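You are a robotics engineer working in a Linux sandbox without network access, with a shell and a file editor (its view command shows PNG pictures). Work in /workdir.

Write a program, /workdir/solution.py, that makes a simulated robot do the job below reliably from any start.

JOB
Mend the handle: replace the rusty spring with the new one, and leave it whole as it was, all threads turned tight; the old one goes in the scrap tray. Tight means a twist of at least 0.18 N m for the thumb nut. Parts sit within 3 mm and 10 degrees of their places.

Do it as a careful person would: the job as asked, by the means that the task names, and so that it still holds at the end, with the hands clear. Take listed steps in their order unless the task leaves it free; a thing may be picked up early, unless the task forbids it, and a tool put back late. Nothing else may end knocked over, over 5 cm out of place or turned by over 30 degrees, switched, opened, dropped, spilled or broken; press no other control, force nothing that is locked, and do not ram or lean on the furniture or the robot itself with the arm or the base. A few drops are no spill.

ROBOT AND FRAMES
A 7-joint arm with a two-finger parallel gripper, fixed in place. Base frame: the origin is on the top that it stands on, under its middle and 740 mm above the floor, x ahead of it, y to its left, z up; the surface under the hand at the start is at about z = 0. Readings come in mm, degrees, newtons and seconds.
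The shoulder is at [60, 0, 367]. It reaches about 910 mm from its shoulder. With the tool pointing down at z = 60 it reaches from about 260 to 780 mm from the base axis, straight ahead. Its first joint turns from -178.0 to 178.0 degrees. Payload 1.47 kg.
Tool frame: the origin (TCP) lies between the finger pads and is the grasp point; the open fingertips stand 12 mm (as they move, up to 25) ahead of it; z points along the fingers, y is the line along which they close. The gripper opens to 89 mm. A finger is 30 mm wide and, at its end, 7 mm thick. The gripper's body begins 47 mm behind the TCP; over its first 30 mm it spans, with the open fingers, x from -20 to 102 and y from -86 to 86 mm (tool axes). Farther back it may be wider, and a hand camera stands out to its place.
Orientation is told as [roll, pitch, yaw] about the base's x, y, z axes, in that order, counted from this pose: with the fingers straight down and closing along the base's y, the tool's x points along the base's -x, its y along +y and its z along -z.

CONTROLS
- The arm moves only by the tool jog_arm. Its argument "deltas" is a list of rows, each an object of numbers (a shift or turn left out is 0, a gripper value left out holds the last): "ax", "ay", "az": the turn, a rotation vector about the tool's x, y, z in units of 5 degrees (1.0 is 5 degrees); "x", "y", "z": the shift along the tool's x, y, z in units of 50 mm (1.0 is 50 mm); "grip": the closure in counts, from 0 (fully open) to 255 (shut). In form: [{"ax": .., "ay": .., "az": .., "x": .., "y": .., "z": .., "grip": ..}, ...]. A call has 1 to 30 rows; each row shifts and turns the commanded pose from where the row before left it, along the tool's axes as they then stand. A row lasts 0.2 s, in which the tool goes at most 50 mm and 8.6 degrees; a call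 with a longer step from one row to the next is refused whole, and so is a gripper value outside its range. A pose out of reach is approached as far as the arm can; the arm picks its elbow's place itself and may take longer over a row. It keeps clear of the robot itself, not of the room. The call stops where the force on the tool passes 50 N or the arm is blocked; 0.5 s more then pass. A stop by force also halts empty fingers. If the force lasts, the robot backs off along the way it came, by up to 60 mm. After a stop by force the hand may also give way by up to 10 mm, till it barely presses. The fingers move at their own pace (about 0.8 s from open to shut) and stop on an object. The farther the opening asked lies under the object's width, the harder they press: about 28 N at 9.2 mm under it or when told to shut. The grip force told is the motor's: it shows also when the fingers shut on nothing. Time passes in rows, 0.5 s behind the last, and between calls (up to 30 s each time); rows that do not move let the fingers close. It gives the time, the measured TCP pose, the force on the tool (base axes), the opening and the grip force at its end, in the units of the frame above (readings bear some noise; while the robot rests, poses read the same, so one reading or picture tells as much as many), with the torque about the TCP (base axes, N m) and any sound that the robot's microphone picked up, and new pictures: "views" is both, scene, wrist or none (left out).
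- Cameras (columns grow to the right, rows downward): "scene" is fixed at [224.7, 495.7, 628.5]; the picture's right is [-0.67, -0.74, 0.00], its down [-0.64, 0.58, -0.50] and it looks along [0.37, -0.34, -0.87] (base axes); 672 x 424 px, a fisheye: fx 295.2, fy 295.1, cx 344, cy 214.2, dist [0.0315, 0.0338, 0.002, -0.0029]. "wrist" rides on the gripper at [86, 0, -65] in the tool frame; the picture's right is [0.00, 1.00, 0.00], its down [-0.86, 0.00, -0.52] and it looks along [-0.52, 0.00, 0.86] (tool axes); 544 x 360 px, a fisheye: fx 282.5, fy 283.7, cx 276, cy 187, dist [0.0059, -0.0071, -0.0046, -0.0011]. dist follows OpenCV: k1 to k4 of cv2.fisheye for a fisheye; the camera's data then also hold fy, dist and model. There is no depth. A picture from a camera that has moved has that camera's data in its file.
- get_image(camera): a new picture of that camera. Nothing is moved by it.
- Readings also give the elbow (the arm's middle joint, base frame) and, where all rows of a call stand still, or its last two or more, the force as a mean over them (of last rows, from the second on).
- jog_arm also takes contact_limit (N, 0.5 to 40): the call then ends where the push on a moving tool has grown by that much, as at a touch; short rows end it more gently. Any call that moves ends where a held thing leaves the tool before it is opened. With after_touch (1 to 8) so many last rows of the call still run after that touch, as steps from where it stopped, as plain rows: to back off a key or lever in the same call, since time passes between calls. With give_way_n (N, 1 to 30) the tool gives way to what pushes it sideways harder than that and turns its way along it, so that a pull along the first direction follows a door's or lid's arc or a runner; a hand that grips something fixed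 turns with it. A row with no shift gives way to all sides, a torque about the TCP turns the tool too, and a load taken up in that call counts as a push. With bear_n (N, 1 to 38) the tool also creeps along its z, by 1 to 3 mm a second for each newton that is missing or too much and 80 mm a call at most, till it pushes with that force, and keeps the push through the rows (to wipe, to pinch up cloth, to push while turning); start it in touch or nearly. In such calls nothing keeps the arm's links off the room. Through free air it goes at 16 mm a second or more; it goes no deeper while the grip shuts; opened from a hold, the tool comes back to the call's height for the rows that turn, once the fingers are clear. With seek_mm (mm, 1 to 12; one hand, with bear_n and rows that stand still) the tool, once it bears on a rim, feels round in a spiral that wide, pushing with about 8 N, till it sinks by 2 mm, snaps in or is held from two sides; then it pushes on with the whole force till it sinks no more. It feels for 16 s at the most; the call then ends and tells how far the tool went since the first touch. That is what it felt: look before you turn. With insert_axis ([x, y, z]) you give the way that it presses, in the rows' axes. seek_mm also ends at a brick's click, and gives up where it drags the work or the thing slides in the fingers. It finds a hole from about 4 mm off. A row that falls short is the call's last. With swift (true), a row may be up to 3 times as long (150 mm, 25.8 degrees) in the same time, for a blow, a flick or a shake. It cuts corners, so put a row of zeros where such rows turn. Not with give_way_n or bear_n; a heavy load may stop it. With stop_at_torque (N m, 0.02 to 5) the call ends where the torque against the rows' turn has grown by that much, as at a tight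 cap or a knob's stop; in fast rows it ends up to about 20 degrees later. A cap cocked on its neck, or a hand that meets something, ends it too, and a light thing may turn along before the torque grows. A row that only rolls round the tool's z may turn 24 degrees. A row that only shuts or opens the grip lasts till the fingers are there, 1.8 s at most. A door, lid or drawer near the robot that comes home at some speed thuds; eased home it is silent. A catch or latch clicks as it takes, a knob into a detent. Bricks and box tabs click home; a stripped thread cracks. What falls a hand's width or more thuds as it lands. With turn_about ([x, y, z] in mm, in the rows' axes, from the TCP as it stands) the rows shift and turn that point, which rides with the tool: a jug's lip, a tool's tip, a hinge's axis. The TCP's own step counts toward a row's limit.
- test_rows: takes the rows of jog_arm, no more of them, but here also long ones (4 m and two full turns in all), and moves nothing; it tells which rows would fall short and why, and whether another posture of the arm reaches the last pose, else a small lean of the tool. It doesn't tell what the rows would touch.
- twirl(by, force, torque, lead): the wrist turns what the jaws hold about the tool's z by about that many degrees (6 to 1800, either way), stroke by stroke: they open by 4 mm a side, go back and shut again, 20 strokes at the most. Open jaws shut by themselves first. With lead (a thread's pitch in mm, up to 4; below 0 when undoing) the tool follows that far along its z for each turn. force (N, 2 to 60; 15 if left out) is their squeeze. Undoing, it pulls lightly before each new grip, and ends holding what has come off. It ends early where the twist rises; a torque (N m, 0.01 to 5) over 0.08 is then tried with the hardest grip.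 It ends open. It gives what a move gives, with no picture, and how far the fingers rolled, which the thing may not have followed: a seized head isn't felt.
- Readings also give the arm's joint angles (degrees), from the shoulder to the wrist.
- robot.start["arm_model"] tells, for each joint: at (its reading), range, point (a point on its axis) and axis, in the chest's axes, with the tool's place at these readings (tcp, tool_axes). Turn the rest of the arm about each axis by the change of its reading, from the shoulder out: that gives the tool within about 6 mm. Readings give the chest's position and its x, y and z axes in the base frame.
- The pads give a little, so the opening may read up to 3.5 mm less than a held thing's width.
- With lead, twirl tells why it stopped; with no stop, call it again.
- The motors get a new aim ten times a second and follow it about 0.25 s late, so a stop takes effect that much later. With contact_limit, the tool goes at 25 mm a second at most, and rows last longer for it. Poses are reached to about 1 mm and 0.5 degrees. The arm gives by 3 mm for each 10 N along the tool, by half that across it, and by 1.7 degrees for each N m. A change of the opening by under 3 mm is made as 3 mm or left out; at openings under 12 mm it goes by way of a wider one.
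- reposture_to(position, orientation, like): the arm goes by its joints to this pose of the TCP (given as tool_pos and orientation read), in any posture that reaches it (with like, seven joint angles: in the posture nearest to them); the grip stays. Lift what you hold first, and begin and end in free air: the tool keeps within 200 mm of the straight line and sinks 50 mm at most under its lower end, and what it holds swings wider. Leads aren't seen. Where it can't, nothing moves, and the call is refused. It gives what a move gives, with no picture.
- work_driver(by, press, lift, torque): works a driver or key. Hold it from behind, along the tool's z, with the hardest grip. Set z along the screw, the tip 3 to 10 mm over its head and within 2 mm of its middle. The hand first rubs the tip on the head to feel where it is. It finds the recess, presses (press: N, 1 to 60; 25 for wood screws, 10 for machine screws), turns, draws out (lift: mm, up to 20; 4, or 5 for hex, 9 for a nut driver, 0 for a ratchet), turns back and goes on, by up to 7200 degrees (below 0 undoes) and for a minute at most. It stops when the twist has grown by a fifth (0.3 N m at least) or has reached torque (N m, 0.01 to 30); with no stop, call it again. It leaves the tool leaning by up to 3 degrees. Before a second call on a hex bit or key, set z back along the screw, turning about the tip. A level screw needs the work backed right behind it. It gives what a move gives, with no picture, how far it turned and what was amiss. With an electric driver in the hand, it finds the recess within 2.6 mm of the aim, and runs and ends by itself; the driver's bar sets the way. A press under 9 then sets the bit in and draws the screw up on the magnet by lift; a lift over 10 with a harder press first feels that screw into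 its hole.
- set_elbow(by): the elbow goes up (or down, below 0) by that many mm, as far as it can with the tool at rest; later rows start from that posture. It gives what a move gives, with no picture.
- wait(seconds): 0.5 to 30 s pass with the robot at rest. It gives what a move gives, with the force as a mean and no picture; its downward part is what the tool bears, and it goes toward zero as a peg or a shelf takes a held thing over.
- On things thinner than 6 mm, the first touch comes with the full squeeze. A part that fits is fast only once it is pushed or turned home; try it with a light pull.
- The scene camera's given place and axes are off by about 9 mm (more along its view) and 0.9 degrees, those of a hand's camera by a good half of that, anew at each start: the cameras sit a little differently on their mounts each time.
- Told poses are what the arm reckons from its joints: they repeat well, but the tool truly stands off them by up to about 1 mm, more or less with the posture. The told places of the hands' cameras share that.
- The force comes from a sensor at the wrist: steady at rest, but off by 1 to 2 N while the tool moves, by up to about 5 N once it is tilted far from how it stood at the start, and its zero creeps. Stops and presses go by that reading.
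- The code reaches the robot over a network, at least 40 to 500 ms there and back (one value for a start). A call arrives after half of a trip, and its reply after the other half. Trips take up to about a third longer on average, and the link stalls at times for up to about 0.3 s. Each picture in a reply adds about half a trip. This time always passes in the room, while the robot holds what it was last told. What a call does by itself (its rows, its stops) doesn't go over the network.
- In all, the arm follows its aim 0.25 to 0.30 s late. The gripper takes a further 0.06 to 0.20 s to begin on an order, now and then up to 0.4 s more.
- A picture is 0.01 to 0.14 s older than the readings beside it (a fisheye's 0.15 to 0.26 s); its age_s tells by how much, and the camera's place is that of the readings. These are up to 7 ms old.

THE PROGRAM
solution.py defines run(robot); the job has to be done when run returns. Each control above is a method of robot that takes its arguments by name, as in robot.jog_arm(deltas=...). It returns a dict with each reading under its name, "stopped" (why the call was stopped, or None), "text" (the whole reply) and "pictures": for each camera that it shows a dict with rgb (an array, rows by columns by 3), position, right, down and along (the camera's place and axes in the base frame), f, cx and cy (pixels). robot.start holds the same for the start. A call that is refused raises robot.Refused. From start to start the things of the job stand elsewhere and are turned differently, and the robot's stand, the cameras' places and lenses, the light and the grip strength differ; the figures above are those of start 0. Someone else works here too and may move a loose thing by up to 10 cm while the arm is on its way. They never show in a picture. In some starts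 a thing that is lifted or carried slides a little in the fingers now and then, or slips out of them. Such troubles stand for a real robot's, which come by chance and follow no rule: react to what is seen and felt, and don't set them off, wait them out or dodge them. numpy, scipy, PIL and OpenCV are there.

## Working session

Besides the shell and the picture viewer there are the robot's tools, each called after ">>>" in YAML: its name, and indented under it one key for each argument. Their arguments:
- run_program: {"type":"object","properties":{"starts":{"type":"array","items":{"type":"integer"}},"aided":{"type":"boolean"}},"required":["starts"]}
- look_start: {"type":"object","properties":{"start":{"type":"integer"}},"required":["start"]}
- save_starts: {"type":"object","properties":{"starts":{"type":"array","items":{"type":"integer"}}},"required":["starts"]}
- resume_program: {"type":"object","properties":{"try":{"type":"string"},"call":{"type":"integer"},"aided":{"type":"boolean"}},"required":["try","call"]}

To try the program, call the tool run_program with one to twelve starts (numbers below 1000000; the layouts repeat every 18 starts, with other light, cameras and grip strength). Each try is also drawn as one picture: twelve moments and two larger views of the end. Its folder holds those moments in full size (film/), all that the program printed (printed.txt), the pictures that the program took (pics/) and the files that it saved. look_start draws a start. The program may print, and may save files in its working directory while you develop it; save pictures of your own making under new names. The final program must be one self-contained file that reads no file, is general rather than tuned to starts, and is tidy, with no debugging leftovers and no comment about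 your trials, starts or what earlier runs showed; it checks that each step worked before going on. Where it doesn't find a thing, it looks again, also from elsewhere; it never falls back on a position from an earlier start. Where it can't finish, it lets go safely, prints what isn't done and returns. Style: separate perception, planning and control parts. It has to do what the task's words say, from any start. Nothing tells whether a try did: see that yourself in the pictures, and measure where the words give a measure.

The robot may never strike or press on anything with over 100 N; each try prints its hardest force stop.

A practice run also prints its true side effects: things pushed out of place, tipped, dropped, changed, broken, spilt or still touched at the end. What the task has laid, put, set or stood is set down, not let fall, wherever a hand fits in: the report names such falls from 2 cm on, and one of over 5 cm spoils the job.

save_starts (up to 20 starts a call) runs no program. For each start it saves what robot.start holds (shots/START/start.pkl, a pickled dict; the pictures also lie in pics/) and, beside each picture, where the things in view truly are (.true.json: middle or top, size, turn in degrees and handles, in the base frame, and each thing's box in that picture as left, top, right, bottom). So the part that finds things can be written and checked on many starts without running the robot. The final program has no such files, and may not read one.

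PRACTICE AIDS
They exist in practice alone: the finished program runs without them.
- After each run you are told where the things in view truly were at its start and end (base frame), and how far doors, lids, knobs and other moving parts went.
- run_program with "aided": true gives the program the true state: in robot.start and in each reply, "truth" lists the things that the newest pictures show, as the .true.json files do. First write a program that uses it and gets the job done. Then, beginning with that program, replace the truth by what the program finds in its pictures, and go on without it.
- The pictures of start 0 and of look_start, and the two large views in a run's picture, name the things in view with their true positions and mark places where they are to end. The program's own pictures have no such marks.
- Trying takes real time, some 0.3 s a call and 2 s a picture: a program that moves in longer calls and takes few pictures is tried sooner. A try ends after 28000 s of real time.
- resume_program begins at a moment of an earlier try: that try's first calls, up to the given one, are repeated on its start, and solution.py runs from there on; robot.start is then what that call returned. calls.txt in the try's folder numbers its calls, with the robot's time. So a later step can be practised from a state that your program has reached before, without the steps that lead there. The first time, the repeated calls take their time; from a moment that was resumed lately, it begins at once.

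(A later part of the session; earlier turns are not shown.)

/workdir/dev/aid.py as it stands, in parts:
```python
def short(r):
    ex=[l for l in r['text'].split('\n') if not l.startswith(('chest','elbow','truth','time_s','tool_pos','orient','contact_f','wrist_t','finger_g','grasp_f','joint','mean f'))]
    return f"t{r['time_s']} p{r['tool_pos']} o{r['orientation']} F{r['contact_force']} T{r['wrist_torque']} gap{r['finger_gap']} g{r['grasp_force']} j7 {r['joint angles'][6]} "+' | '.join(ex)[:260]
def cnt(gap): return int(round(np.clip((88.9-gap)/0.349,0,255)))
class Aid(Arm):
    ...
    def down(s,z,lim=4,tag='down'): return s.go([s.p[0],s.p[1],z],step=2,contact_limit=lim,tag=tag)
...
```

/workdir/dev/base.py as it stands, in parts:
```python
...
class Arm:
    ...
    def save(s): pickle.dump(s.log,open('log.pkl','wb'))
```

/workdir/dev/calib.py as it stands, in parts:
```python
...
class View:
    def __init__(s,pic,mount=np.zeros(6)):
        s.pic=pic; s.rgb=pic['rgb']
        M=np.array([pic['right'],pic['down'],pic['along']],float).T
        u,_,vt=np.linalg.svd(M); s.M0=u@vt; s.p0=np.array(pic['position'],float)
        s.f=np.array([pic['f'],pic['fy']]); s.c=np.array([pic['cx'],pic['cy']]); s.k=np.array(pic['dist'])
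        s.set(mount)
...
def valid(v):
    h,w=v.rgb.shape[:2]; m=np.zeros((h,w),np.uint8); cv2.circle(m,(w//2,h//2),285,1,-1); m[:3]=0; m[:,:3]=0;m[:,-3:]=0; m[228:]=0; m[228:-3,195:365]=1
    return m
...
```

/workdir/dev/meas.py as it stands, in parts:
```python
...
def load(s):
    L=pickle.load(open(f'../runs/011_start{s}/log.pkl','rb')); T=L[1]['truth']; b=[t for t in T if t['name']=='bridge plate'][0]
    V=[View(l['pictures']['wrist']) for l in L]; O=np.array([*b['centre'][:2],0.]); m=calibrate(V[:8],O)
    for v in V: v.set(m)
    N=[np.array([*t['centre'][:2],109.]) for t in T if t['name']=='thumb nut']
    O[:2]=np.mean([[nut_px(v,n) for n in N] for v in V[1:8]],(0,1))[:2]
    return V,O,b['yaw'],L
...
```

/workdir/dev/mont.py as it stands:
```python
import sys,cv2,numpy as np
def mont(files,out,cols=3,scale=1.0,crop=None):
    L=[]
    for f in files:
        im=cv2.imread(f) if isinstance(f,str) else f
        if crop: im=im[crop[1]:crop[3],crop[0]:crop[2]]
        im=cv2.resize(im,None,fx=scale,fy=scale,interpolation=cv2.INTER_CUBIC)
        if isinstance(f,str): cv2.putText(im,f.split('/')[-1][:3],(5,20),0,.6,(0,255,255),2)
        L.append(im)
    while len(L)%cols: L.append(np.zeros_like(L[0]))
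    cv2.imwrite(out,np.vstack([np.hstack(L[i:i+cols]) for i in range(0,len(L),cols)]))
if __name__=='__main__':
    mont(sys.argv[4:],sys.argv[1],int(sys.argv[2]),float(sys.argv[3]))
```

View /workdir/pics/a.png

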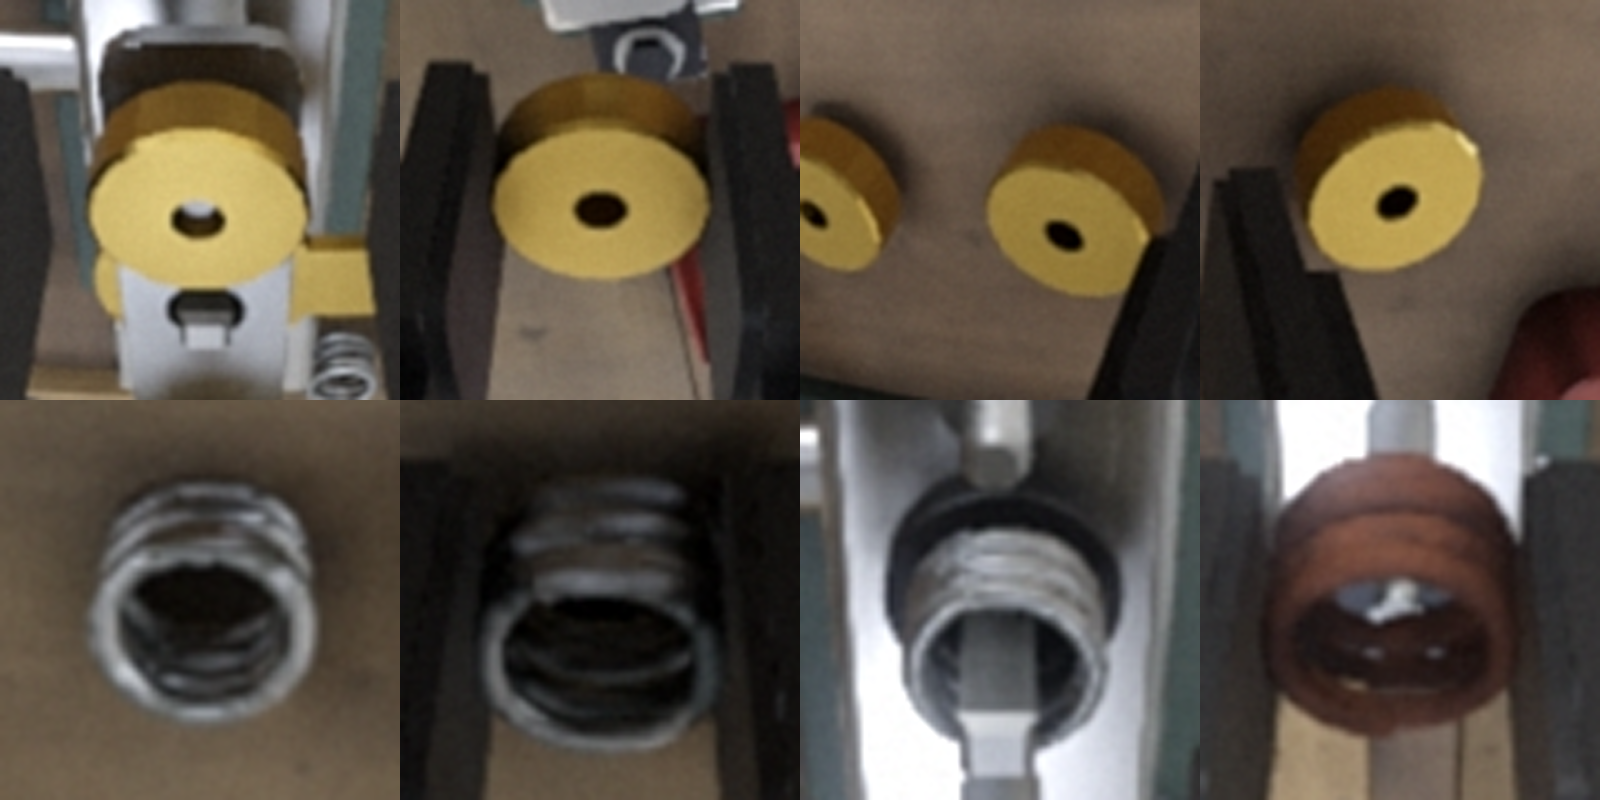

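```bash
mkdir -p /workdir/src; cd /workdir; df -h . | tail -1; cat > src/a_model.py <<'E'
"""Mend the handle: put the new spring in place of the rusty one and build the handle up again.

Sections: geometry, perception (wrist camera only), planning, control, and the job itself.
Lengths are in mm, angles in degrees. The hand frame is the tool frame turned so that its z points
up when the fingers point down. The handle frame stands on the table under the spindle, with x
along the bridge plate and y toward the tab of the latch tongue.
"""
import itertools
from collections import namedtuple

import cv2
import numpy as np
from scipy import ndimage
from scipy.optimize import least_squares
from scipy.spatial.transform import Rotation

# ======================================================================================== geometry

UP = np.array([0.0, 0.0, 1.0])
TOOL_FROM_HAND = np.diag([-1.0, 1.0, -1.0])
SHOULDER = np.array([60.0, 0.0, 367.0])


def wrap(angle):
    return (angle + 180.0) % 360.0 - 180.0


def unit(v):
    return v / (np.linalg.norm(v, axis=-1, keepdims=True) + 1e-9)


def compass(angle):
    """Level unit vector(s) at this angle from the x axis."""
    a = np.radians(angle)
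    return np.stack([np.cos(a), np.sin(a), np.zeros_like(a)], -1)


def bearing(v):
    return np.degrees(np.arctan2(v[..., 1], v[..., 0]))


def apart(a, b):
    """Distance as seen from above."""
    return np.linalg.norm((np.asarray(a) - np.asarray(b))[..., :2], axis=-1)


def turned(yaw, pitch=0.0, roll=0.0):
    return Rotation.from_euler('xyz', [roll, pitch, yaw], degrees=True).as_matrix()


class Frame:
    """A rigid pose. Calling it takes points from this frame into its parent."""

    def __init__(self, pos=(0.0, 0.0, 0.0), rot=None):
        self.pos = np.array(pos, float)
        self.rot = np.eye(3) if rot is None else np.array(rot, float)

    def __call__(self, points):
        return np.asarray(points, float) @ self.rot.T + self.pos

    def __matmul__(self, other):
        return Frame(self(other.pos), self.rot @ other.rot)

    def local(self, points):
        return (np.asarray(points, float) - self.pos) @ self.rot

    def inverse(self):
        return Frame(-self.pos @ self.rot, self.rot.T)

    def shifted(self, by):
        return Frame(self.pos + by, self.rot)

    def at_height(self, z):
        return Frame([self.pos[0], self.pos[1], z], self.rot)

    def levelled(self):
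        return Frame(self.pos, turned(self.yaw))

    @property
    def angles(self):
        """Yaw, pitch and roll."""
        return Rotation.from_matrix(self.rot).as_euler('xyz', degrees=True)[::-1]

    @property
    def yaw(self):
        return float(bearing(self.rot[:, 0]))

    @property
    def tilt(self):
        return float(np.degrees(np.arccos(np.clip(self.rot[2, 2], -1, 1))))


def hand_frame(reply):
    roll, pitch, yaw = reply['orientation']
    return Frame(reply['tool_pos'], turned(yaw, pitch, roll))


def finger_length(gap):
    """How far the fingertips stand below the TCP at this opening."""
    return float(np.interp(gap, [0, 19, 30, 37, 44, 54, 70, 89], [24.2, 25.3, 25, 24.5, 23.8, 22.2, 18.6, 12.3]))


def disc(radius, x=0.0, y=0.0):
    return lambda p: np.hypot(p[..., 0] - x, p[..., 1] - y) - radius


def slab(length, width, corner, y=0.0):
    def distance(p):
        q = np.abs(p[..., :2] - [0.0, y]) - [length / 2 - corner, width / 2 - corner]
        return np.linalg.norm(np.maximum(q, 0), axis=-1) + np.minimum(q.max(-1), 0) - corner
    return distance


class Part:
    """A prism whose frame lies in the middle of its height.

    solids and holes are signed distances that make up its outline. It is gripped across `width`,
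    along its own y, about the point `grip_y` on that axis. `turns` are the yaws that leave it
    looking the same (None for a round part).
    """

    def __init__(self, name, colour, height, width, solids, holes=(), turns=None, grip_y=0.0):
        self.name, self.colour, self.height, self.width = name, colour, height, width
        self.solids, self.holes, self.turns, self.grip_y = solids, holes, turns, grip_y
        self.round = turns is None
        self.rim, self.normals = self._trace()
        self.outer = np.abs(self.hull(self.rim)) < 0.1
        self.radius = float(np.linalg.norm(self.rim, axis=1).max())

    def hull(self, p):
        return np.min([s(p) for s in self.solids], 0)

    def distance(self, p):
        return np.max([self.hull(p)] + [-h(p) for h in self.holes], 0)

    def _trace(self):
        """About 90 points on the outline, with their outward normals."""
        axis = np.arange(-70, 70, 0.2)
        grid = np.stack([*np.meshgrid(axis, axis), np.zeros((len(axis),) * 2)], -1)
        inside = (self.distance(grid) < 0).astype(np.uint8)
        cells = np.vstack(cv2.findContours(inside, cv2.RETR_LIST, cv2.CHAIN_APPROX_NONE)[-2])[:, 0]
        p = grid[cells[:, 1], cells[:, 0]][::len(cells) // 90]
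        n = unit(np.stack([self.distance(p + d) - self.distance(p - d) for d in 0.05 * np.eye(3)], -1))
        return p - n * self.distance(p)[:, None], n


NUT = Part('thumb nut', 'brass', 15, 26, [disc(13.4)], [disc(3.2)])
BRIDGE = Part('bridge plate', 'grey', 4, 26, [slab(102, 26, 5)],
              [disc(6.3), disc(3.5, 36), disc(3.5, -36)], turns=(0, 180))
TONGUE = Part('latch tongue', 'brass', 4, 56, [disc(18), slab(16, 38, 3, 19)], [slab(9, 9, 0.3)],
              turns=(0,), grip_y=10)
NEW_SPRING = Part('new spring', 'grey', 16, 24, [disc(12)], [disc(9.2)])
OLD_SPRING = Part('rusty spring', 'red', 16, 24, [disc(12)], [disc(9.2)])
TRAY = Part('scrap tray', 'red', 24, 90, [slab(110, 90, 8)], turns=(0, 180))
TRAY_FLOOR = 4.0

# Where the parts sit, in the handle frame.
SPRING_SEAT = Frame([0, 0, 77])
TONGUE_SEAT = Frame([0, 0, 87])
BRIDGE_SEAT = Frame([0, 0, 92])
NUT_SEATS = (Frame([36, 0, 101.5]), Frame([-36, 0, 101.5]))
THREAD_PITCH, THREAD_LENGTH = 1.0, 6.2

Box = namedtuple('Box', 'frame half')


def box(frame, x0, x1, y0, y1, z0, z1):
    low, high = np.array([x0, y0, z0], float), np.array([x1, y1, z1], float)
    return Box(frame @ Frame((low + high) / 2), (high - low) / 2)


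def fixture_boxes(handle):
    """The fixed body of the handle, the jig that holds it and the peg board beside it."""
    return [box(handle, *limits) for limits in (
        (-104, 104, -41, 41, 0, 8), (-101, -85, -38, -22, 8, 15), (85, 101, 22, 38, 8, 15),
        (-90, -52, -22, 22, 8, 55), (52, 90, -22, 22, 8, 55), (-75, 75, -22, 22, 55, 61),
        (-88, -64, -12, 12, 55, 73), (64, 88, -12, 12, 55, 73), (-8, 8, -100, 8, 22, 45),
        (-15, 15, -15, 15, 61, 69), (-5, 5, -5, 5, 69, 99), (-41.5, -30.5, -5.5, 5.5, 61, 106),
        (30.5, 41.5, -5.5, 5.5, 61, 106), (150, 210, -70, -10, 0, 8), (172, 188, -48, -32, 8, 22))]


def part_box(part, pose):
    low, high = part.rim.min(0), part.rim.max(0)
    if pose.tilt > 15:
        r = np.hypot(part.radius, part.height / 2)
        return box(Frame(pose.pos), -r, r, -r, r, -r, r)
    return box(pose.levelled(), low[0], high[0], low[1], high[1], -part.height / 2, part.height / 2)


E
cat > src/b_perception.py <<'E'
# ====================================================================================== perception

WOOD_TINT = (0.16, 0.22)


def read_pixels(image, pixels):
    """Bilinear samples of an image at pixel positions of any shape; zero outside."""
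    flat = np.asarray(pixels, np.float32).reshape(-1, 2)
    padded = np.zeros((-(-len(flat) // 1024), 1024, 2), np.float32)
    padded.reshape(-1, 2)[:len(flat)] = flat
    out = cv2.remap(image, padded, None, cv2.INTER_LINEAR)
    return out.reshape(-1, *image.shape[2:])[:len(flat)].reshape(pixels.shape[:-1] + image.shape[2:])


def level_grid(frame, xs, ys, z):
    x, y = np.meshgrid(xs, ys)
    return frame(np.stack([x, y, np.full(x.shape, float(z))], -1))


class View:
    """A wrist picture: its fisheye model, and what each pixel shows, judged against the table's wood."""

    def __init__(self, reply, mount):
        picture = reply['pictures']['wrist']
        u, _, vt = np.linalg.svd(np.array([picture['right'], picture['down'], picture['along']], float).T)
        self.told = Frame(picture['position'], u @ vt)
        self.focal = np.array([picture['f'], picture['fy']])
        self.middle = np.array([picture['cx'], picture['cy']])
        self.dist = np.array(picture['dist'])
        self.hand = hand_frame(reply)
        self.mount(mount)
        self.valid = self._clear_of_fingers(picture['rgb'].shape[:2], reply['finger_gap'])
        self._classify(picture['rgb'])

    def mount(self, error):
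        """Apply the camera's mounting error: a shift and a rotation vector in its own axes."""
        self.camera = self.told @ Frame(error[:3], Rotation.from_rotvec(np.radians(error[3:])).as_matrix())

    def _bend(self, t):
        k, t2 = self.dist.astype(t.dtype), t * t
        return t * (1 + t2 * (k[0] + t2 * (k[1] + t2 * (k[2] + t2 * k[3]))))

    def project(self, points):
        q = self.camera.local(points).astype(np.float32)
        r = np.hypot(q[..., 0], q[..., 1]) + 1e-6
        scale = self._bend(np.minimum(np.arctan2(r, q[..., 2]), 1.5)) / r
        return self.middle + self.focal * (q[..., :2] * scale[..., None])

    def on_table(self, pixels):
        q = (pixels - self.middle) / self.focal
        bent = np.linalg.norm(q, axis=-1, keepdims=True) + 1e-9
        t = bent.copy()
        for _ in range(5):
            t += bent - self._bend(t)
        rays = np.concatenate([q * np.sin(t) / bent, np.cos(t)], -1) @ self.camera.rot.T
        return self.camera.pos - rays * self.camera.pos[2] / rays[..., 2:]

    def _clear_of_fingers(self, shape, gap):
        mask = np.zeros(shape, np.uint8)
        cv2.circle(mask, (shape[1] // 2, shape[0] // 2), 290, 1, -1)
        mask[:2] = mask[-2:] = mask[:, :2] = mask[:, -2:] = 0
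        tip = -finger_length(gap)
        for side in (-1, 1):
            for section in (((0, tip), (13, tip), (0, 15), (18, 15)), ((0, 8), (30, 8), (0, 45), (60, 45))):
                corners = [(x, side * (gap / 2 + y), z) for x in (-15, 15) for y, z in section]
                outline = cv2.convexHull(np.round(self.project(self.hand(corners))).astype(np.int32))
                cv2.fillConvexPoly(mask, outline, 0)
        return mask.astype(np.float32)

    def _classify(self, rgb):
        log = np.log(cv2.GaussianBlur(rgb.astype(np.float32), (0, 0), 0.7) + 6)
        colour = np.dstack([log[..., 0] - log[..., 1], log[..., 1] - log[..., 2], log.mean(2)])
        samples = colour[::3, ::3][self.valid[::3, ::3] > 0]
        wood = np.array([*WOOD_TINT, np.median(samples[:, 2])], np.float32)
        for _ in range(6):
            alike = samples[np.linalg.norm(samples[:, :2] - wood[:2], axis=1) < 0.1]
            if len(alike) > 200:
                wood = np.median(alike, 0)
        warm, yellow, light = np.moveaxis(colour - wood, -1, 0)
        self.light = np.ascontiguousarray(light)
        self.colour = np.dstack([warm, yellow, 0.4 * light])
        self.kinds = {name: np.clip(value, 0, 1) for name, value in dict(
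            brass=(yellow - np.abs(warm) - 0.1) / 0.2,
            grey=(-warm - yellow - 0.07) / 0.17,
            red=(warm - np.maximum(yellow, 0) - 0.1) / 0.15).items()}
        self.kinds['wood'] = np.clip(1 - sum(self.kinds.values()), 0, 1) * np.clip((light + 1.1) / 0.3, 0, 1)
        self.kinds['paper'] = self.kinds['grey'] * np.clip((light + 0.1) / 0.2, 0, 1)

    def sees(self, points, blockers=()):
        """1 where a point lies in the picture and behind none of the boxes, else 0."""
        seen = read_pixels(self.valid, self.project(points)) > 0.99
        for b in blockers:
            start = b.frame.local(self.camera.pos)
            along = 1 / (b.frame.local(points) - start + 1e-6)
            t0, t1 = (-b.half - start) * along, (b.half - start) * along
            seen &= np.minimum(t0, t1).max(-1) > np.minimum(np.maximum(t0, t1).min(-1), 0.995)
        return seen.astype(np.float32)

    def kind(self, name, points):
        return read_pixels(self.kinds[name], self.project(points))


def match_table_grain(views, centre, reach):
    """Rows of (view, other view, pixel, other pixel) where two views show the same spot of the table."""
    axis, half = np.arange(-330.0, 330.0), 18
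    grid = level_grid(Frame([centre[0], centre[1], 0]), axis, axis, 0)
    grains, usable = [], []
    for view in views:
        pixels = view.project(grid)
        light = read_pixels(view.light, pixels)
        grains.append(cv2.GaussianBlur(light, (0, 0), 1.2) - cv2.GaussianBlur(light, (0, 0), 6))
        wood = cv2.GaussianBlur(read_pixels(view.kinds['wood'] * view.valid, pixels), (0, 0), 4) > 0.55
        wood &= apart(grid, view.camera.pos) < 1.25 * view.camera.pos[2]
        usable.append(cv2.erode(wood.astype(np.uint8), np.ones((2 * half + 7,) * 2), borderValue=0))
    matches = []
    for i, grain in enumerate(grains):
        spots = cv2.goodFeaturesToTrack(grain, 70, 0.01, half, mask=usable[i], blockSize=13)
        for x, y in [] if spots is None else spots.reshape(-1, 2).astype(int):
            wide = half + reach
            if min(x, y) < wide or max(x, y) >= len(axis) - wide:
                continue
            patch = grain[y - half:y + half + 1, x - half:x + half + 1]
            for j, other in enumerate(grains):
                if j != i and usable[j][y, x]:
                    shift = patch_shift(patch, other[y - wide:y + wide + 1, x - wide:x + wide + 1])
                    if shift is not None:
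                        matches.append([i, j, *views[i].project(grid[y, x]),
                                        *views[j].project(grid[y, x] + [*shift, 0])])
    return np.array(matches).reshape(-1, 6)


def patch_shift(patch, window):
    """Sub-pixel offset of a patch from the middle of a window, or None without a clear match."""
    fit = cv2.matchTemplate(window, patch, cv2.TM_CCOEFF_NORMED)
    _, best, _, (x, y) = cv2.minMaxLoc(fit)
    if best < 0.6 or min(x, y) == 0 or max(x, y) == len(fit) - 1:
        return None
    n = fit[y - 1:y + 2, x - 1:x + 2]
    slope = np.array([n[1, 2] - n[1, 0], n[2, 1] - n[0, 1]]) / 2
    mixed = (n[2, 2] + n[0, 0] - n[0, 2] - n[2, 0]) / 4
    curve = np.array([[n[1, 2] + n[1, 0] - 2 * best, mixed], [mixed, n[2, 1] + n[0, 1] - 2 * best]])
    if np.linalg.eigvalsh(curve)[1] > -0.01:
        return None
    return np.array([x, y]) - len(fit) // 2 - np.linalg.solve(curve, slope)


def calibrate_mount(views, centre):
    """The mounting error that makes the views agree on the table's grain, and how many spots agree."""
    error, expected = np.zeros(6), np.array([8.0, 8.0, 8.0, 1.0, 1.0, 1.0])

    def misfit(trial, matches):
        ends = np.zeros((2, len(matches), 3))
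        for i, view in enumerate(views):
            view.mount(trial)
            for k in (0, 1):
                rows = matches[:, k] == i
                ends[k, rows] = view.on_table(matches[rows, 2 + 2 * k:4 + 2 * k])
        return np.r_[(ends[0] - ends[1])[:, :2].ravel(), trial / expected]

    for view in views:
        view.mount(error)
    for reach, scales in ((26, (4, 1)), (5, (0.7,)), (3, (0.7,))):
        matches = match_table_grain(views, centre, reach)
        for scale in scales:
            error = least_squares(misfit, error, args=(matches,), loss='cauchy', f_scale=scale, x_scale=expected).x
        left = misfit(error, matches)[:-6].reshape(-1, 2)
    return error, int(np.sum(np.linalg.norm(left, axis=1) < 1.5))


def peaks(score, spacing, count, floor):
    """Indices of the highest local maxima of a map."""
    cells = np.argwhere((score == ndimage.maximum_filter(score, spacing)) & (score > floor))
    return [tuple(c) for c in sorted(cells, key=lambda c: -score[tuple(c)])[:count]]


def shape_response(part, share, seen, cell, yaw=0.0):
    """For each cell of a top view: share of the part's colour inside its outline less that around it."""
    n = int((part.radius + 8) / cell)
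    axis = np.arange(-n, n + 1) * cell
    distance = part.hull(level_grid(Frame(rot=turned(-yaw)), axis, axis, 0))
    means = []
    for zone in (distance < -0.5, (distance > 2) & (distance < 7)):
        kernel = zone.astype(np.float32) / zone.sum()
        total, weight = (cv2.filter2D(m, -1, kernel, borderType=cv2.BORDER_CONSTANT) for m in (share * seen, seen))
        means.append(total / np.maximum(weight, 0.6))
    return means[0] - means[1]


def spot_handle(view):
    """A rough handle frame from the two nuts, the tab and the jig around them, or None."""
    cell, top = 2.0, NUT_SEATS[0].pos[2] + NUT.height / 2
    axis = np.arange(-450, 450, cell)
    grid = level_grid(Frame([*view.hand.pos[:2], 0]), axis, axis, top - 4)
    response = shape_response(NUT, view.kind('brass', grid), view.sees(grid), cell)
    nuts = [(grid[c], response[c]) for c in peaks(response, 11, 25, 0.35)]
    clues = (('brass', [(x, y, 89) for x in (-3, 0, 3) for y in (27, 31, 34)]),
             ('grey', [(x, y, 58) for x in (-80, -70, 70, 80) for y in (-10, 0, 10)]),
             ('wood', [(x, y, 0) for x in range(-140, 141, 40) for y in (-120, -80)]))
    best, found = 0.0, None
    for (a, score_a), (b, score_b) in itertools.permutations(nuts, 2):
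        if abs(apart(a, b) - apart(NUT_SEATS[0].pos, NUT_SEATS[1].pos)) > 8:
            continue
        handle = Frame((a + b) / 2, turned(bearing(a - b))).at_height(0)
        shares = []
        for name, points in clues:
            seen = view.sees(handle(points))
            shares.append((view.kind(name, handle(points)) * seen).sum() / max(seen.sum(), 3))
        score = min(score_a, score_b) * np.prod(shares)
        if min(shares) > 0.4 and score > best:
            best, found = score, handle
    return found


def outline_agreement(part, view, positions, rotations, band, blockers=()):
    """How well a picture bears out the part's outline in each of many poses.

    Each outline point is compared `band` mm inside and outside: on the face turned to the camera,
    and also on the far face where the side wall is in sight. Returns the summed evidence and the
    number of points that the camera sees.
    """
    eye = np.einsum('nji,nj->ni', rotations, view.camera.pos - positions)
    near = np.sign(eye[:, 2])[:, None, None] * UP * part.height / 2
    facing = np.einsum('kj,nkj->nk', part.normals, eye[:, None] - part.rim) > 0
    rim, normals, walled = part.rim, part.normals, facing & part.outer
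    deep = part.height > 6
    edges = np.concatenate([rim + near, (rim - near)[:, part.outer if deep else slice(None)]], 1)
    normals = np.vstack([normals, normals[part.outer if deep else slice(None)]])
    against_ground = np.hstack([~walled, walled[:, part.outer]] if deep else [~facing, facing])
    used = against_ground.copy()
    used[:, :len(rim)] |= deep
    to_base = rotations.transpose(0, 2, 1)
    inner = view.project((edges - band * normals) @ to_base + positions[:, None])
    outer = view.project((edges + band * normals) @ to_base + positions[:, None])
    layers = np.dstack([view.colour, view.kinds[part.colour]])
    step = read_pixels(layers, inner) - read_pixels(layers, outer)
    contrast = np.linalg.norm(step[..., :3], axis=-1)
    evidence = contrast / (contrast + 0.2) + 0.5 * step[..., 3] * against_ground
    if part.round:
        bore = np.flatnonzero(~part.outer)
        evidence[:, bore] = 1.2 * step[:, bore, 2] / (np.abs(step[:, bore, 2]) + 0.15)
    weight = used * (read_pixels(view.valid, outer) > 0.99) * view.sees(edges[0] @ to_base[0] + positions[0], blockers)
    return (evidence * weight).sum(1), weight.sum(1) / used.sum(1) * len(rim), weight.sum(1)


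E
cat > dev/build.py <<'E'
import sys,glob,os
d=os.path.dirname(os.path.abspath(__file__))+'/..'
s=''.join(open(f).read() for f in sorted(glob.glob(d+'/src/*.py')))
open(d+'/dev/sol.py','w').write(s)
if len(sys.argv)>1:
    open(d+'/solution.py','w').write(s+(''.join(open(d+'/dev/'+f).read() for f in sys.argv[1:] if f!='final')))
E
python3 dev/build.py; cd dev; cat > t1.py <<'E'
from sol import *
import pickle,glob,json,time
np.set_printoptions(precision=2,suppress=True,linewidth=200)
def truth(s):
    for c in ('wrist','scene'):
        d=json.load(open(f'../shots/{s}/pics/000_{c}.true.json')); d=d['things'] if isinstance(d,dict) and 'things' in d else d
        for t in d:
            if t['name']=='bridge plate': return t
for f in sorted(glob.glob('../shots/*/start.pkl'),key=lambda f:int(f.split('/')[2])):
    s=int(f.split('/')[2]); v=View(pickle.load(open(f,'rb')),np.zeros(6)); h=spot_handle(v); t=truth(s)
    print(s,None if h is None else (h.pos[:2].round(),round(h.yaw)),t and (t['centre'][:2],t['yaw']))
for s in (0,3,5,6,13,15,17):
    L=pickle.load(open(f'../runs/011_start{s}/log.pkl','rb')); t=[t for t in L[1]['truth'] if t['name']=='bridge plate'][0]
    o=[]
    for l in L:
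        h=spot_handle(View(l,np.zeros(6))); o.append(None if h is None else (round(apart(h.pos,t['centre'])),round(wrap(h.yaw-t['yaw']))))
    V=[View(l,np.zeros(6)) for l in L[:8]]; t0=time.time()
    print(s,o,calibrate_mount(V,t['centre']),round(time.time()-t0,1))
E
python3 t1.py
```

```text
/dev/vda        252G  1.7G   80G   3% /
0 (array([432.,  40.]), -134) ([441.0, 40.0], -135.0)
1 None ([340.0, -183.0], -180.0)
2 (array([277., 386.]), -88) ([283.0, 390.0], -90.0)
3 (array([ 478., -284.]), 180) ([490.0, -283.0], -180.0)
4 (array([445.,  42.]), -135) ([441.0, 40.0], -135.0)
5 None ([299.0, -30.0], -135.0)
6 None ([510.0, 183.0], 0.0)
7 (array([373., -31.]), -135) ([370.0, -30.0], -135.0)
8 None ([283.0, 290.0], -90.0)
9 None ([190.0, -283.0], -180.0)
10 None ([490.0, -231.0], -45.0)
11 (array([ 341., -185.]), 180) ([340.0, -183.0], -180.0)
12 None ([240.0, -283.0], -180.0)
13 (array([186., 342.]), -92) ([183.0, 340.0], -90.0)
14 (array([ 238., -280.]), 180) ([240.0, -283.0], -180.0)
15 None ([370.0, 40.0], -135.0)
16 (array([372., 110.]), -135) ([370.0, 111.0], -135.0)
17 (array([544., 222.]), -134) ([547.0, 217.0], -135.0)
18 (array([447.,  40.]), -135) ([441.0, 40.0], -135.0)
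21 (array([ 488., -287.]), 180) ([490.0, -283.0], -180.0)
24 (array([512., 190.]), 4) ([510.0, 183.0], 0.0)
33 None ([370.0, 40.0], -135.0)
35 (array([545., 210.]), -135) ([547.0, 217.0], -135.0)
36 (array([441.,  43.]), -136) ([441.0, 40.0], -135.0)
42 None ([510.0, 183.0], 0.0)
51 (array([369.,  40.]), -135) ([370.0, 40.0], -135.0)
53 (array([544., 214.]), -136) ([547.0, 217.0], -135.0)
1005 None ([370.0, 40.0], -135.0)
0 [(5, 1), (5, 0), (4, 1), (6, 1), (6, 1), (7, 0), (8, 0), (3, 0), (4, 1), None, None] (array([-2.73,  2.64,  3.01, -0.55, -0.06,  0.55]), 616) 2.0
3 [(9, 0), (8, -2), (8, 0), (9, 0), (10, 0), (7, -2), (9, 0), (9, 0), (7, -2), (12, 2), (7, -2)] (array([ 2.53,  8.32,  6.32,  0.02, -0.02, -0.4 ]), 750) 2.2
5 [(5, -1), None, (4, 0), (3, 0), (4, 0), (4, -1), (4, 0), (4, -1), (2, 0), None, None] (array([-2.85, -0.8 ,  6.55, -0.07,  0.31,  0.09]), 367) 1.7
6 [None, (5, 0), (4, 0), None, None, (4, 2), (3, 0), None, (5, 2), (2, 0), None] (array([-1.32,  3.11,  5.71,  0.28, -0.67,  0.17]), 691) 1.9
13 [None, (5, -2), (5, 0), (5, 0), (1, 0), (2, 0), (1, 0), (2, 0), (5, 2), (2, 2), (6, 3)] (array([ 0.06, -2.43, -3.31, -0.09, -0.18, -0.  ]), 1220) 2.2
15 [(3, 0), (3, -1), (3, -1), (5, -1), (3, -1), (1, -1), (3, 0), (3, 0), (2, -1), None, (4, -1)] (array([ 2.29, -1.8 , -8.79,  0.16,  0.05, -0.37]), 803) 2.3
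17 [(4, -1), (4, -1), (3, 0), (5, 0), (4, 1), (2, 0), (5, 0), (2, 0), (3, 0), None, None] (array([-2.57,  1.41, -3.78, -0.18, -0.08,  0.09]), 793) 2.0
```

```bash
cd /workdir; ls src; wc -l src/*; cd dev; cat > /tmp/t.py <<'E'
import sys; sys.path.insert(0,'.')
from sol import *
import pickle
np.set_printoptions(precision=2,suppress=True,linewidth=200)
def dbg(view,H):
    cell, top = 2.0, 109
    axis = np.arange(-450, 450, cell)
    grid = level_grid(Frame([*view.hand.pos[:2], 0]), axis, axis, top - 4)
    response = shape_response(NUT, view.kind('brass', grid), view.sees(grid), cell)
    nuts = [(H.local(grid[c])[:2].round(), round(float(response[c]),2)) for c in peaks(response, 11, 5, 0.2)]
    clues = (('brass', [(x, y, 89) for x in (-3, 0, 3) for y in (27, 31, 34)]),
             ('grey', [(x, y, 58) for x in (-80, -70, 70, 80) for y in (-10, 0, 10)]),
             ('wood', [(x, y, 0) for x in range(-140, 141, 40) for y in (-120, -80)]))
    sh=[]
    for name, points in clues:
        seen = view.sees(H(points)); sh.append((view.kind(name, H(points)) * seen).sum() / max(seen.sum(), 3))
    print(nuts,np.array(sh))
for s,ii in ((6,(0,3,4,7)),(13,(0,)),(5,(1,))):
    L=pickle.load(open(f'../runs/011_start{s}/log.pkl','rb')); t=[t for t in L[1]['truth'] if t['name']=='bridge plate'][0]
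    H=Frame([*t['centre'][:2],0],turned(t['yaw']))
    for i in ii: print(s,i,end=' '); dbg(View(L[i],np.zeros(6)),H)
for s in (6,42): dbg(View(pickle.load(open(f'../shots/{s}/start.pkl','rb')),np.zeros(6)),Frame([510,183,0]))
E
python3 /tmp/t.py
```

```text
a_model.py
b_perception.py
  189 src/a_model.py
  244 src/b_perception.py
  433 total
6 0 [(array([ -0., 217.]), 0.41), (array([-30.,  -7.]), 0.29), (array([42., -5.]), 0.24)] [0.04 0.83 0.93]
6 3 [(array([-37.,   4.]), 0.94), (array([37.,  4.]), 0.57)] [0.   0.64 0.99]
6 4 [(array([-34.,  -3.]), 0.84), (array([ -8., 223.]), 0.75), (array([ 4., 21.]), 0.53)] [0.81 1.   1.  ]
6 7 [(array([-34.,  -2.]), 0.93), (array([ 6., 22.]), 0.59)] [1.   0.51 1.  ]
13 0 [(array([-34.,   2.]), 0.9), (array([-4., 20.]), 0.62), (array([-34., 224.]), 0.6), (array([ -2., -22.]), 0.36)] [1. 1. 1.]
5 1 [(array([-34.,  -1.]), 0.88), (array([47., -3.]), 0.72), (array([-6., 33.]), 0.7)] [1.   0.83 0.82]
[(array([34.,  5.]), 0.68), (array([284., -15.]), 0.54), (array([-40.,   3.]), 0.47), (array([286.,  75.]), 0.45), (array([286.,  31.]), 0.35)] [0.27 0.58 0.94]
[(array([-31.,  -6.]), 0.78), (array([41., -6.]), 0.77), (array([327., -18.]), 0.55), (array([329.,  76.]), 0.51), (array([331.,  30.]), 0.41)] [0.29 0.9  0.92]
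```

```bash
cd /workdir/dev; cat > /tmp/t.py <<'E'
import sys; sys.path.insert(0,'.')
from sol import *
import pickle
np.set_printoptions(precision=2,suppress=True,linewidth=200)
for s,ii in ((6,(0,3,4,7)),(13,(0,)),(5,(1,))):
    L=pickle.load(open(f'../runs/011_start{s}/log.pkl','rb')); t=[t for t in L[1]['truth'] if t['name']=='bridge plate'][0]
    H=Frame([*t['centre'][:2],0],turned(t['yaw']))
    m=calibrate_mount([View(l,np.zeros(6)) for l in L[:8]],t['centre'])[0]
    for i in ii:
        v=View(L[i],m); P=H([[36,8,109],[-36,8,109],[0,30,89],[16,0,94],[-60,-17,61]]); px=v.project(P)
        print(s,i,[ (read_pixels(L[i]['pictures']['wrist']['rgb'],p[None])[0].tolist(), (read_pixels(v.colour,p[None])[0]*[1,1,2.5]).round(2).tolist()) for p in px])
E
python3 /tmp/t.py
```

```text
6 0 [([203, 184, 124], [-0.07, 0.16, 0.62]), ([198, 181, 118], [-0.07, 0.19, 0.59]), ([210, 194, 142], [-0.08, 0.09, 0.68]), ([173, 172, 168], [-0.15, -0.19, 0.64]), ([166, 163, 160], [-0.14, -0.2, 0.58])]
6 3 [([194, 176, 110], [-0.07, 0.22, 0.5]), ([156, 132, 62], [-0.0, 0.48, 0.17]), ([209, 191, 137], [-0.08, 0.1, 0.63]), ([165, 164, 159], [-0.16, -0.2, 0.55]), ([98, 95, 89], [-0.13, -0.17, 0.03])]
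6 4 [([220, 202, 142], [-0.07, 0.12, 0.59]), ([172, 148, 75], [-0.01, 0.42, 0.21]), ([195, 172, 95], [-0.04, 0.35, 0.37]), ([202, 201, 198], [-0.15, -0.2, 0.66]), ([108, 105, 101], [-0.13, -0.18, 0.05])]
6 7 [([223, 202, 133], [-0.06, 0.18, 0.56]), ([125, 101, 44], [0.04, 0.54, -0.2]), ([177, 151, 74], [-0.0, 0.45, 0.2]), ([202, 201, 199], [-0.15, -0.21, 0.65]), ([132, 108, 48], [0.03, 0.53, -0.13])]
13 0 [([157, 137, 64], [0.01, 0.54, 0.19]), ([164, 144, 71], [0.01, 0.48, 0.25]), ([157, 136, 62], [0.02, 0.55, 0.18]), ([137, 140, 136], [-0.14, -0.15, 0.39]), ([131, 133, 127], [-0.13, -0.14, 0.32])]
5 1 [([149, 129, 65], [-0.0, 0.45, 0.26]), ([121, 100, 44], [0.04, 0.55, 0.0]), ([169, 151, 82], [-0.03, 0.38, 0.42]), ([111, 112, 111], [-0.14, -0.19, 0.3]), ([75, 72, 69], [-0.11, -0.15, -0.12])]
```

```bash
cd /workdir; python3 - <<'E'
p='src/b_perception.py'; s=open(p).read()
s=s.replace("""        self.kinds = {name: np.clip(value, 0, 1) for name, value in dict(
            brass=(yellow - np.abs(warm) - 0.1) / 0.2,
            grey=(-warm - yellow - 0.07) / 0.17,
            red=(warm - np.maximum(yellow, 0) - 0.1) / 0.15).items()}
""","""        golden = np.exp(light) * (2 - np.exp(warm + WOOD_TINT[0]) - np.exp(-yellow - WOOD_TINT[1]))
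        self.kinds = {name: np.clip(value, 0, 1) for name, value in dict(
            brass=np.maximum((yellow - np.abs(warm) - 0.1) / 0.2, (golden - 0.17) / 0.12),
            grey=(-warm - yellow - 0.07) / 0.17,
            red=(warm - np.maximum(yellow, 0) - 0.1) / 0.15).items()}
""")
open(p,'w').write(s)
E
python3 dev/build.py; cd dev; python3 t1.py | cut -c1-150 | grep -E "None|^[0-9]+ \["; cat > /tmp/t.py <<'E'
import sys; sys.path.insert(0,'.')
from sol import *
import pickle
from mont import mont
ims=[]
for s,i in ((6,4),(17,8),(15,9)):
    l=pickle.load(open(f'../runs/011_start{s}/log.pkl','rb'))[i]; v=View(l,np.zeros(6))
    ims+= [l['pictures']['wrist']['rgb'][:,:,::-1].copy(), (np.dstack([v.kinds['grey'],v.kinds['brass'],v.kinds['red']])*255*(.5+.5*v.valid[...,None])).astype(np.uint8)]
for l in (pickle.load(open('log007.pkl','rb'))[k] for k in (7,11,14)):
    v=View(l,np.zeros(6))
    ims+= [l['pictures']['wrist']['rgb'][:,:,::-1].copy(), (np.dstack([v.kinds['grey'],v.kinds['brass'],v.kinds['red']])*255*(.5+.5*v.valid[...,None])).astype(np.uint8)]
mont(ims,'../pics/a.png',4,.75)
E
python3 /tmp/t.py
```

```text
1 None ([340.0, -183.0], -180.0)
5 None ([299.0, -30.0], -135.0)
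8 None ([283.0, 290.0], -90.0)
9 None ([190.0, -283.0], -180.0)
10 None ([490.0, -231.0], -45.0)
12 None ([240.0, -283.0], -180.0)
1005 None ([370.0, 40.0], -135.0)
0 [(5, 1), (5, 0), (4, 1), (6, 1), (6, 1), (7, 0), (8, 0), (3, 0), (4, 2), None, None] (array([-2.74,  2.64,  3.02, -0.55, -0.06,  0.55]), 614) 1.9
3 [(10, 0), (8, -2), (9, -2), (9, 0), (10, 0), (7, -2), (8, 0), (9, 0), (7, -2), (12, 2), (7, -2)] (array([ 2.53,  8.32,  6.32,  0.02, -0.02, -0.4 ]),
5 [(5, -1), None, (4, 0), (3, 0), (4, 0), (4, -1), (4, 0), (3, 0), (2, 0), None, None] (array([-2.84, -0.8 ,  6.55, -0.07,  0.31,  0.09]), 367) 1.6
6 [(10, 0), (5, 0), (4, 0), (4, 0), (5, 0), (4, 2), (3, 0), (4, 0), (4, 2), (2, 0), (6, 0)] (array([-1.33,  3.11,  5.71,  0.28, -0.67,  0.17]), 690) 2
13 [None, (5, -2), (4, 0), (5, 0), (2, 0), (2, 0), (2, 0), (2, 0), (6, -2), (2, 2), (6, 3)] (array([ 0.06, -2.43, -3.31, -0.09, -0.18, -0.  ]), 1220) 
15 [(3, -1), (3, -1), (3, -1), (4, 0), (3, -1), (2, 0), (3, 0), (3, 0), (2, -1), None, (4, -1)] (array([ 2.29, -1.8 , -8.79,  0.16,  0.05, -0.37]), 80
17 [(4, -1), (4, -1), (3, 0), (5, 0), (3, 0), (2, 0), (4, -1), (2, 0), (3, 0), None, None] (array([-2.57,  1.41, -3.78, -0.18, -0.08,  0.09]), 793) 1.
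```

View /workdir/pics/a.png

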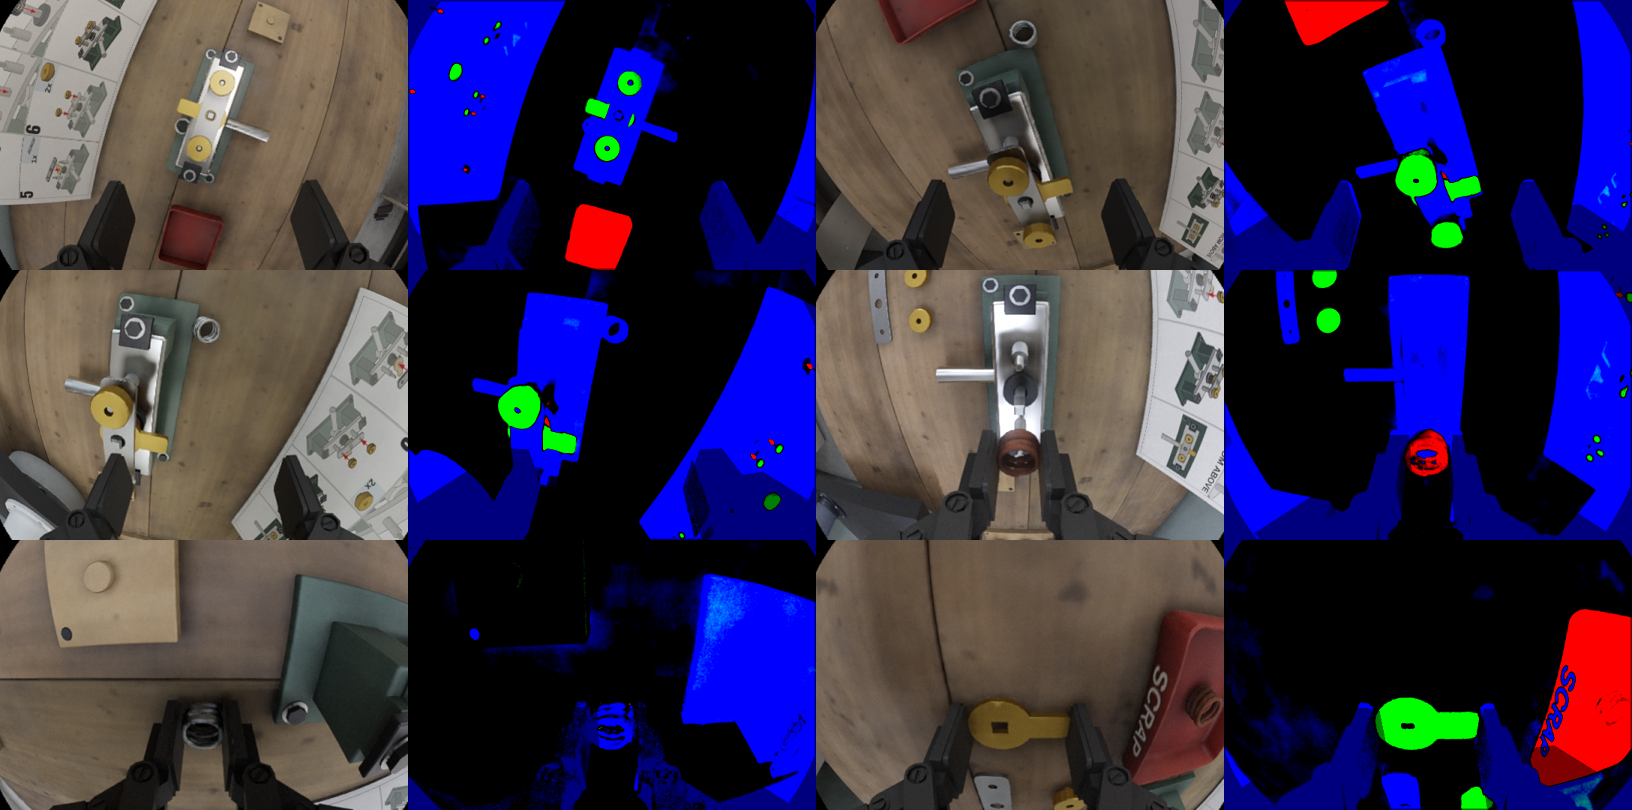

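```bash
cd /workdir; python3 - <<'E'
p='src/b_perception.py'; s=open(p).read()
s=s[:s.index('def outline_agreement')]
s=s.replace("tip = -finger_length(gap)\n","tip = -finger_length(gap) - 2\n")
s+='''def outline_evidence(part, view, positions, rotations, band, blockers):
    """How well a picture bears out the part's outline in each of many poses.

    The picture is compared `band` mm to either side of the edges that the camera would see: those
    of the near face, of the far face, and the flanks of a round part. Returns the summed evidence,
    the number of edge points in sight, and the number there would be with nothing in the way.
    """
    count, k = len(positions), len(part.rim)
    eye = np.einsum('nji,nj->ni', rotations, view.camera.pos - positions)[:, None]
    face = np.sign(eye[..., 2:]) * UP
    facing = np.sum(part.normals * (eye - part.rim), -1) > 0
    deep, along = part.height > 6, np.cross(UP, part.normals)
    groups = [(part.rim + face * part.height / 2, along, part.normals + 0.2 * face, ~facing | deep, ~facing & (part.outer | (not deep))),
              (part.rim - face * part.height / 2, along, part.normals - 0.2 * face, facing & (part.outer | (not deep)), facing)]
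    if part.round:
        flank = unit(np.cross(UP, eye)) * np.tile([1, -1], 6)[:, None]
        levels = np.repeat(np.linspace(-0.4, 0.4, 6), 2)[:, None] * part.height * UP
        shown = np.broadcast_to(np.abs(unit(eye)[..., 2]) < 0.85, (count, 12))
        groups.append((flank * part.radius + levels, UP, flank, shown, shown))
    points, along, outward, used, against_ground = (
        np.concatenate([np.broadcast_to(g[i], g[0].shape[:3 if i < 3 else 2]) for g in groups], 1) for i in range(5))
    across = unit(np.cross(along, points - eye))
    across *= band * np.sign(np.sum(across * outward, -1, keepdims=True))
    to_base = rotations.transpose(0, 2, 1)
    inside, outside = (view.project(p @ to_base + positions[:, None]) for p in (points - across, points + across))
    step = read_pixels(view.colour, inside) - read_pixels(view.colour, outside)
    contrast = np.linalg.norm(step, axis=-1)
    own = read_pixels(view.kinds[part.colour], inside)
    evidence = contrast / (contrast + 0.15) * (0.4 + 0.6 * own)
    evidence += 0.3 * against_ground * (own - read_pixels(view.kinds[part.colour], outside))
    if part.round:
        bore = np.flatnonzero(~part.outer)
        evidence[:, bore] = 1.3 * own[:, bore] * step[:, bore, 2] / (np.abs(step[:, bore, 2]) + 0.15)
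    weight = used * view.sees(points[0] @ to_base[0] + positions[0], blockers)
    return (evidence * weight).sum(1), weight.sum(1), used.sum(1)


Sighting = namedtuple('Sighting', 'pose score')


def fit_pose(part, views, guess, spread, blockers=(), rounds=10):
    """Refine a pose by the cross-entropy method.

    spread is the doubt about the guess: along x, y, z and about x, y, z; zero holds a value fixed.
    """
    random, spread = np.random.default_rng(0), np.array(spread, float)

    def judge(steps, band):
        moves = steps * spread
        rotations = Rotation.from_rotvec(np.radians(moves[:, 3:])).as_matrix() @ guess.rot
        positions = guess.pos + moves[:, :3]
        evidence, seen, possible = np.sum(
            [outline_evidence(part, v, positions, rotations, band, blockers) for v in views], 0)
        return evidence / np.maximum(seen, 0.4 * possible), positions, rotations

    mean, scatter = np.zeros(6), np.eye(6)
    finest = min(np.linalg.norm(v.camera.pos - guess.pos) / v.focal[0] for v in views) * 1.3
    for _ in range(rounds):
        steps = np.vstack([mean, random.multivariate_normal(mean, scatter, 110)])
        band = np.clip(0.6 * np.max(np.sqrt(np.diag(scatter)[:3]) * spread[:3]), finest, 1.5 if part.colour == 'grey' and part.round else 3)
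        score = judge(steps, band)[0] - 0.004 * np.sum(steps ** 2 * (spread > 0), 1)
        best = steps[np.argsort(-score)[:14]]
        scatter = 0.3 * scatter + 0.7 * np.cov(best.T)
        mean = best.mean(0)
    score, positions, rotations = judge(mean[None], max(finest, 0.9))
    return Sighting(Frame(positions[0], rotations[0]), float(score[0]))


'''
open(p,'w').write(s)
E
python3 dev/build.py; cd dev; cat > dv.py <<'E'
from sol import *
import pickle,time,os
from mont import mont
np.set_printoptions(precision=1,suppress=True,linewidth=200)
def draw(im,v,part,pose,sc=1,col=(0,255,255)):
    for z,c in ((1,col),(-1,(255,0,255))):
        for p in v.project(pose(part.rim+z*UP*part.height/2)): cv2.circle(im,tuple((((p+.5)*sc-.5)*8).astype(int).tolist()),6,c,-1,cv2.LINE_AA,3)
def crop(rep,v,part,pose,size=260,txt=''):
    c=v.project(pose.pos); r=max(22,int(1.5*(part.radius+4)*v.focal[0]/np.linalg.norm(v.camera.pos-pose.pos))); sc=size/2/r
    im=cv2.resize(rep['pictures']['wrist']['rgb'][:,:,::-1],None,fx=sc,fy=sc,interpolation=cv2.INTER_CUBIC); draw(im,v,part,pose,sc)
    im=cv2.getRectSubPix(im,(size,size),tuple(map(float,(c+.5)*sc))); cv2.putText(im,txt,(2,14),0,.45,(0,255,0),1); return im
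def ld(s):
    L=pickle.load(open(f'../runs/011_start{s}/log.pkl','rb')); T={t['name']:t for l in L for t in l['truth']}; t=T['bridge plate']
    f=f'/tmp/m{s}.npy'
    if not os.path.exists(f): np.save(f,calibrate_mount([View(l,np.zeros(6)) for l in L[:8]],t['centre'])[0])
    return L,[View(l,np.load(f)) for l in L],Frame([*t['centre'][:2],0],turned(t['yaw'])),T
E
cat > t2.py <<'E'
from dv import *
ims=[]
for s in (0,3,5,6,13,15,17):
    L,V,H,T=ld(s); t0=time.time()
    N=[fit_pose(NUT,V[1:8],(H@q).shifted([4,-3,0]),(4,4,2,0,0,0)) for q in NUT_SEATS]
    print(s,[(H.local(n.pose.pos),round(n.score,2)) for n in N],round(time.time()-t0,1))
    t=T['new spring']; t0=time.time()
    S=fit_pose(NEW_SPRING,V[8:],Frame(np.array(t['centre'])+[2,-2,-2]),(3,3,4,15,15,0),fixture_boxes(H)[3:9],14)
    print('  spring',S.pose.pos-t['centre'],round(S.pose.tilt),t['tilt'],round(S.score,2),round(time.time()-t0,1))
    t=T['scrap tray']; R=fit_pose(TRAY,V[1:8],Frame(np.array(t['centre'])+[5,-5,0],turned(t['yaw']+6)),(6,6,0,0,0,8),fixture_boxes(H))
    print('  tray',R.pose.pos-t['centre'],round(wrap(R.pose.yaw-t['yaw'])),round(R.score,2))
    ims+=[crop(L[i],V[i],NEW_SPRING,S.pose,200,str(s)) for i in (8,9,10)]+[crop(L[2],V[2],NUT,N[0].pose,200)]
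mont(ims,'../pics/a.png',8,1)
E
python3 t2.py
```

```text
0 [(array([ 37.6,  -0.4, 100.1]), 0.6), (array([-34.2,  -0.6,  99.8]), 0.66)] 1.0
  spring [-1.1 -2.7 -1.4] 5 0 0.83 0.2
  tray [-2.1 -2.   0. ] 0 0.69
3 [(array([ 35.9,  -1.4, 100.9]), 0.64), (array([-36.1,  -1.4, 100.5]), 0.66)] 0.7
  spring [ 0.  2. -3.] 3 0 0.9 0.3
  tray [0.3 1.4 0. ] 1 0.73
5 [(array([ 37.1,   0.3, 101.1]), 0.62), (array([-35.3,   0.6, 100.5]), 0.73)] 0.8
  spring [-0.1 -0.9 -4.6] 5 0 0.9 0.3
  tray [0.5 0.2 0. ] 0 0.82
6 [(array([36.8, -0.6, 99.9]), 0.57), (array([-35.2,  -0.5, 100. ]), 0.61)] 0.8
  spring [ 1.9 -0.5 -3.2] 5 0 0.73 0.3
  tray [ 1.1 -0.7  0. ] 0 0.74
13 [(array([ 36.2,   1.1, 101.9]), 0.63), (array([-36.2,   1.1, 101.5]), 0.65)] 0.8
  spring [ 2.4 -0.1 -1.1] 6 0 0.82 0.3
  tray [0.9 1.4 0. ] 0 0.74
15 [(array([ 37.2,   0.8, 101.2]), 0.62), (array([-35.2,   0.8, 100.6]), 0.63)] 0.8
  spring [-0.6 -1.4 -3. ] 22 24 0.68 0.3
  tray [ 0.8 -1.3  0. ] 0 0.79
17 [(array([ 35.7,  -0.7, 101.2]), 0.63), (array([-36.8,  -0.8, 100.9]), 0.68)] 0.8
  spring [ 1.7  3.4 -4.8] 4 24 0.77 0.3
  tray [1.  1.4 0. ] 0 0.78
```

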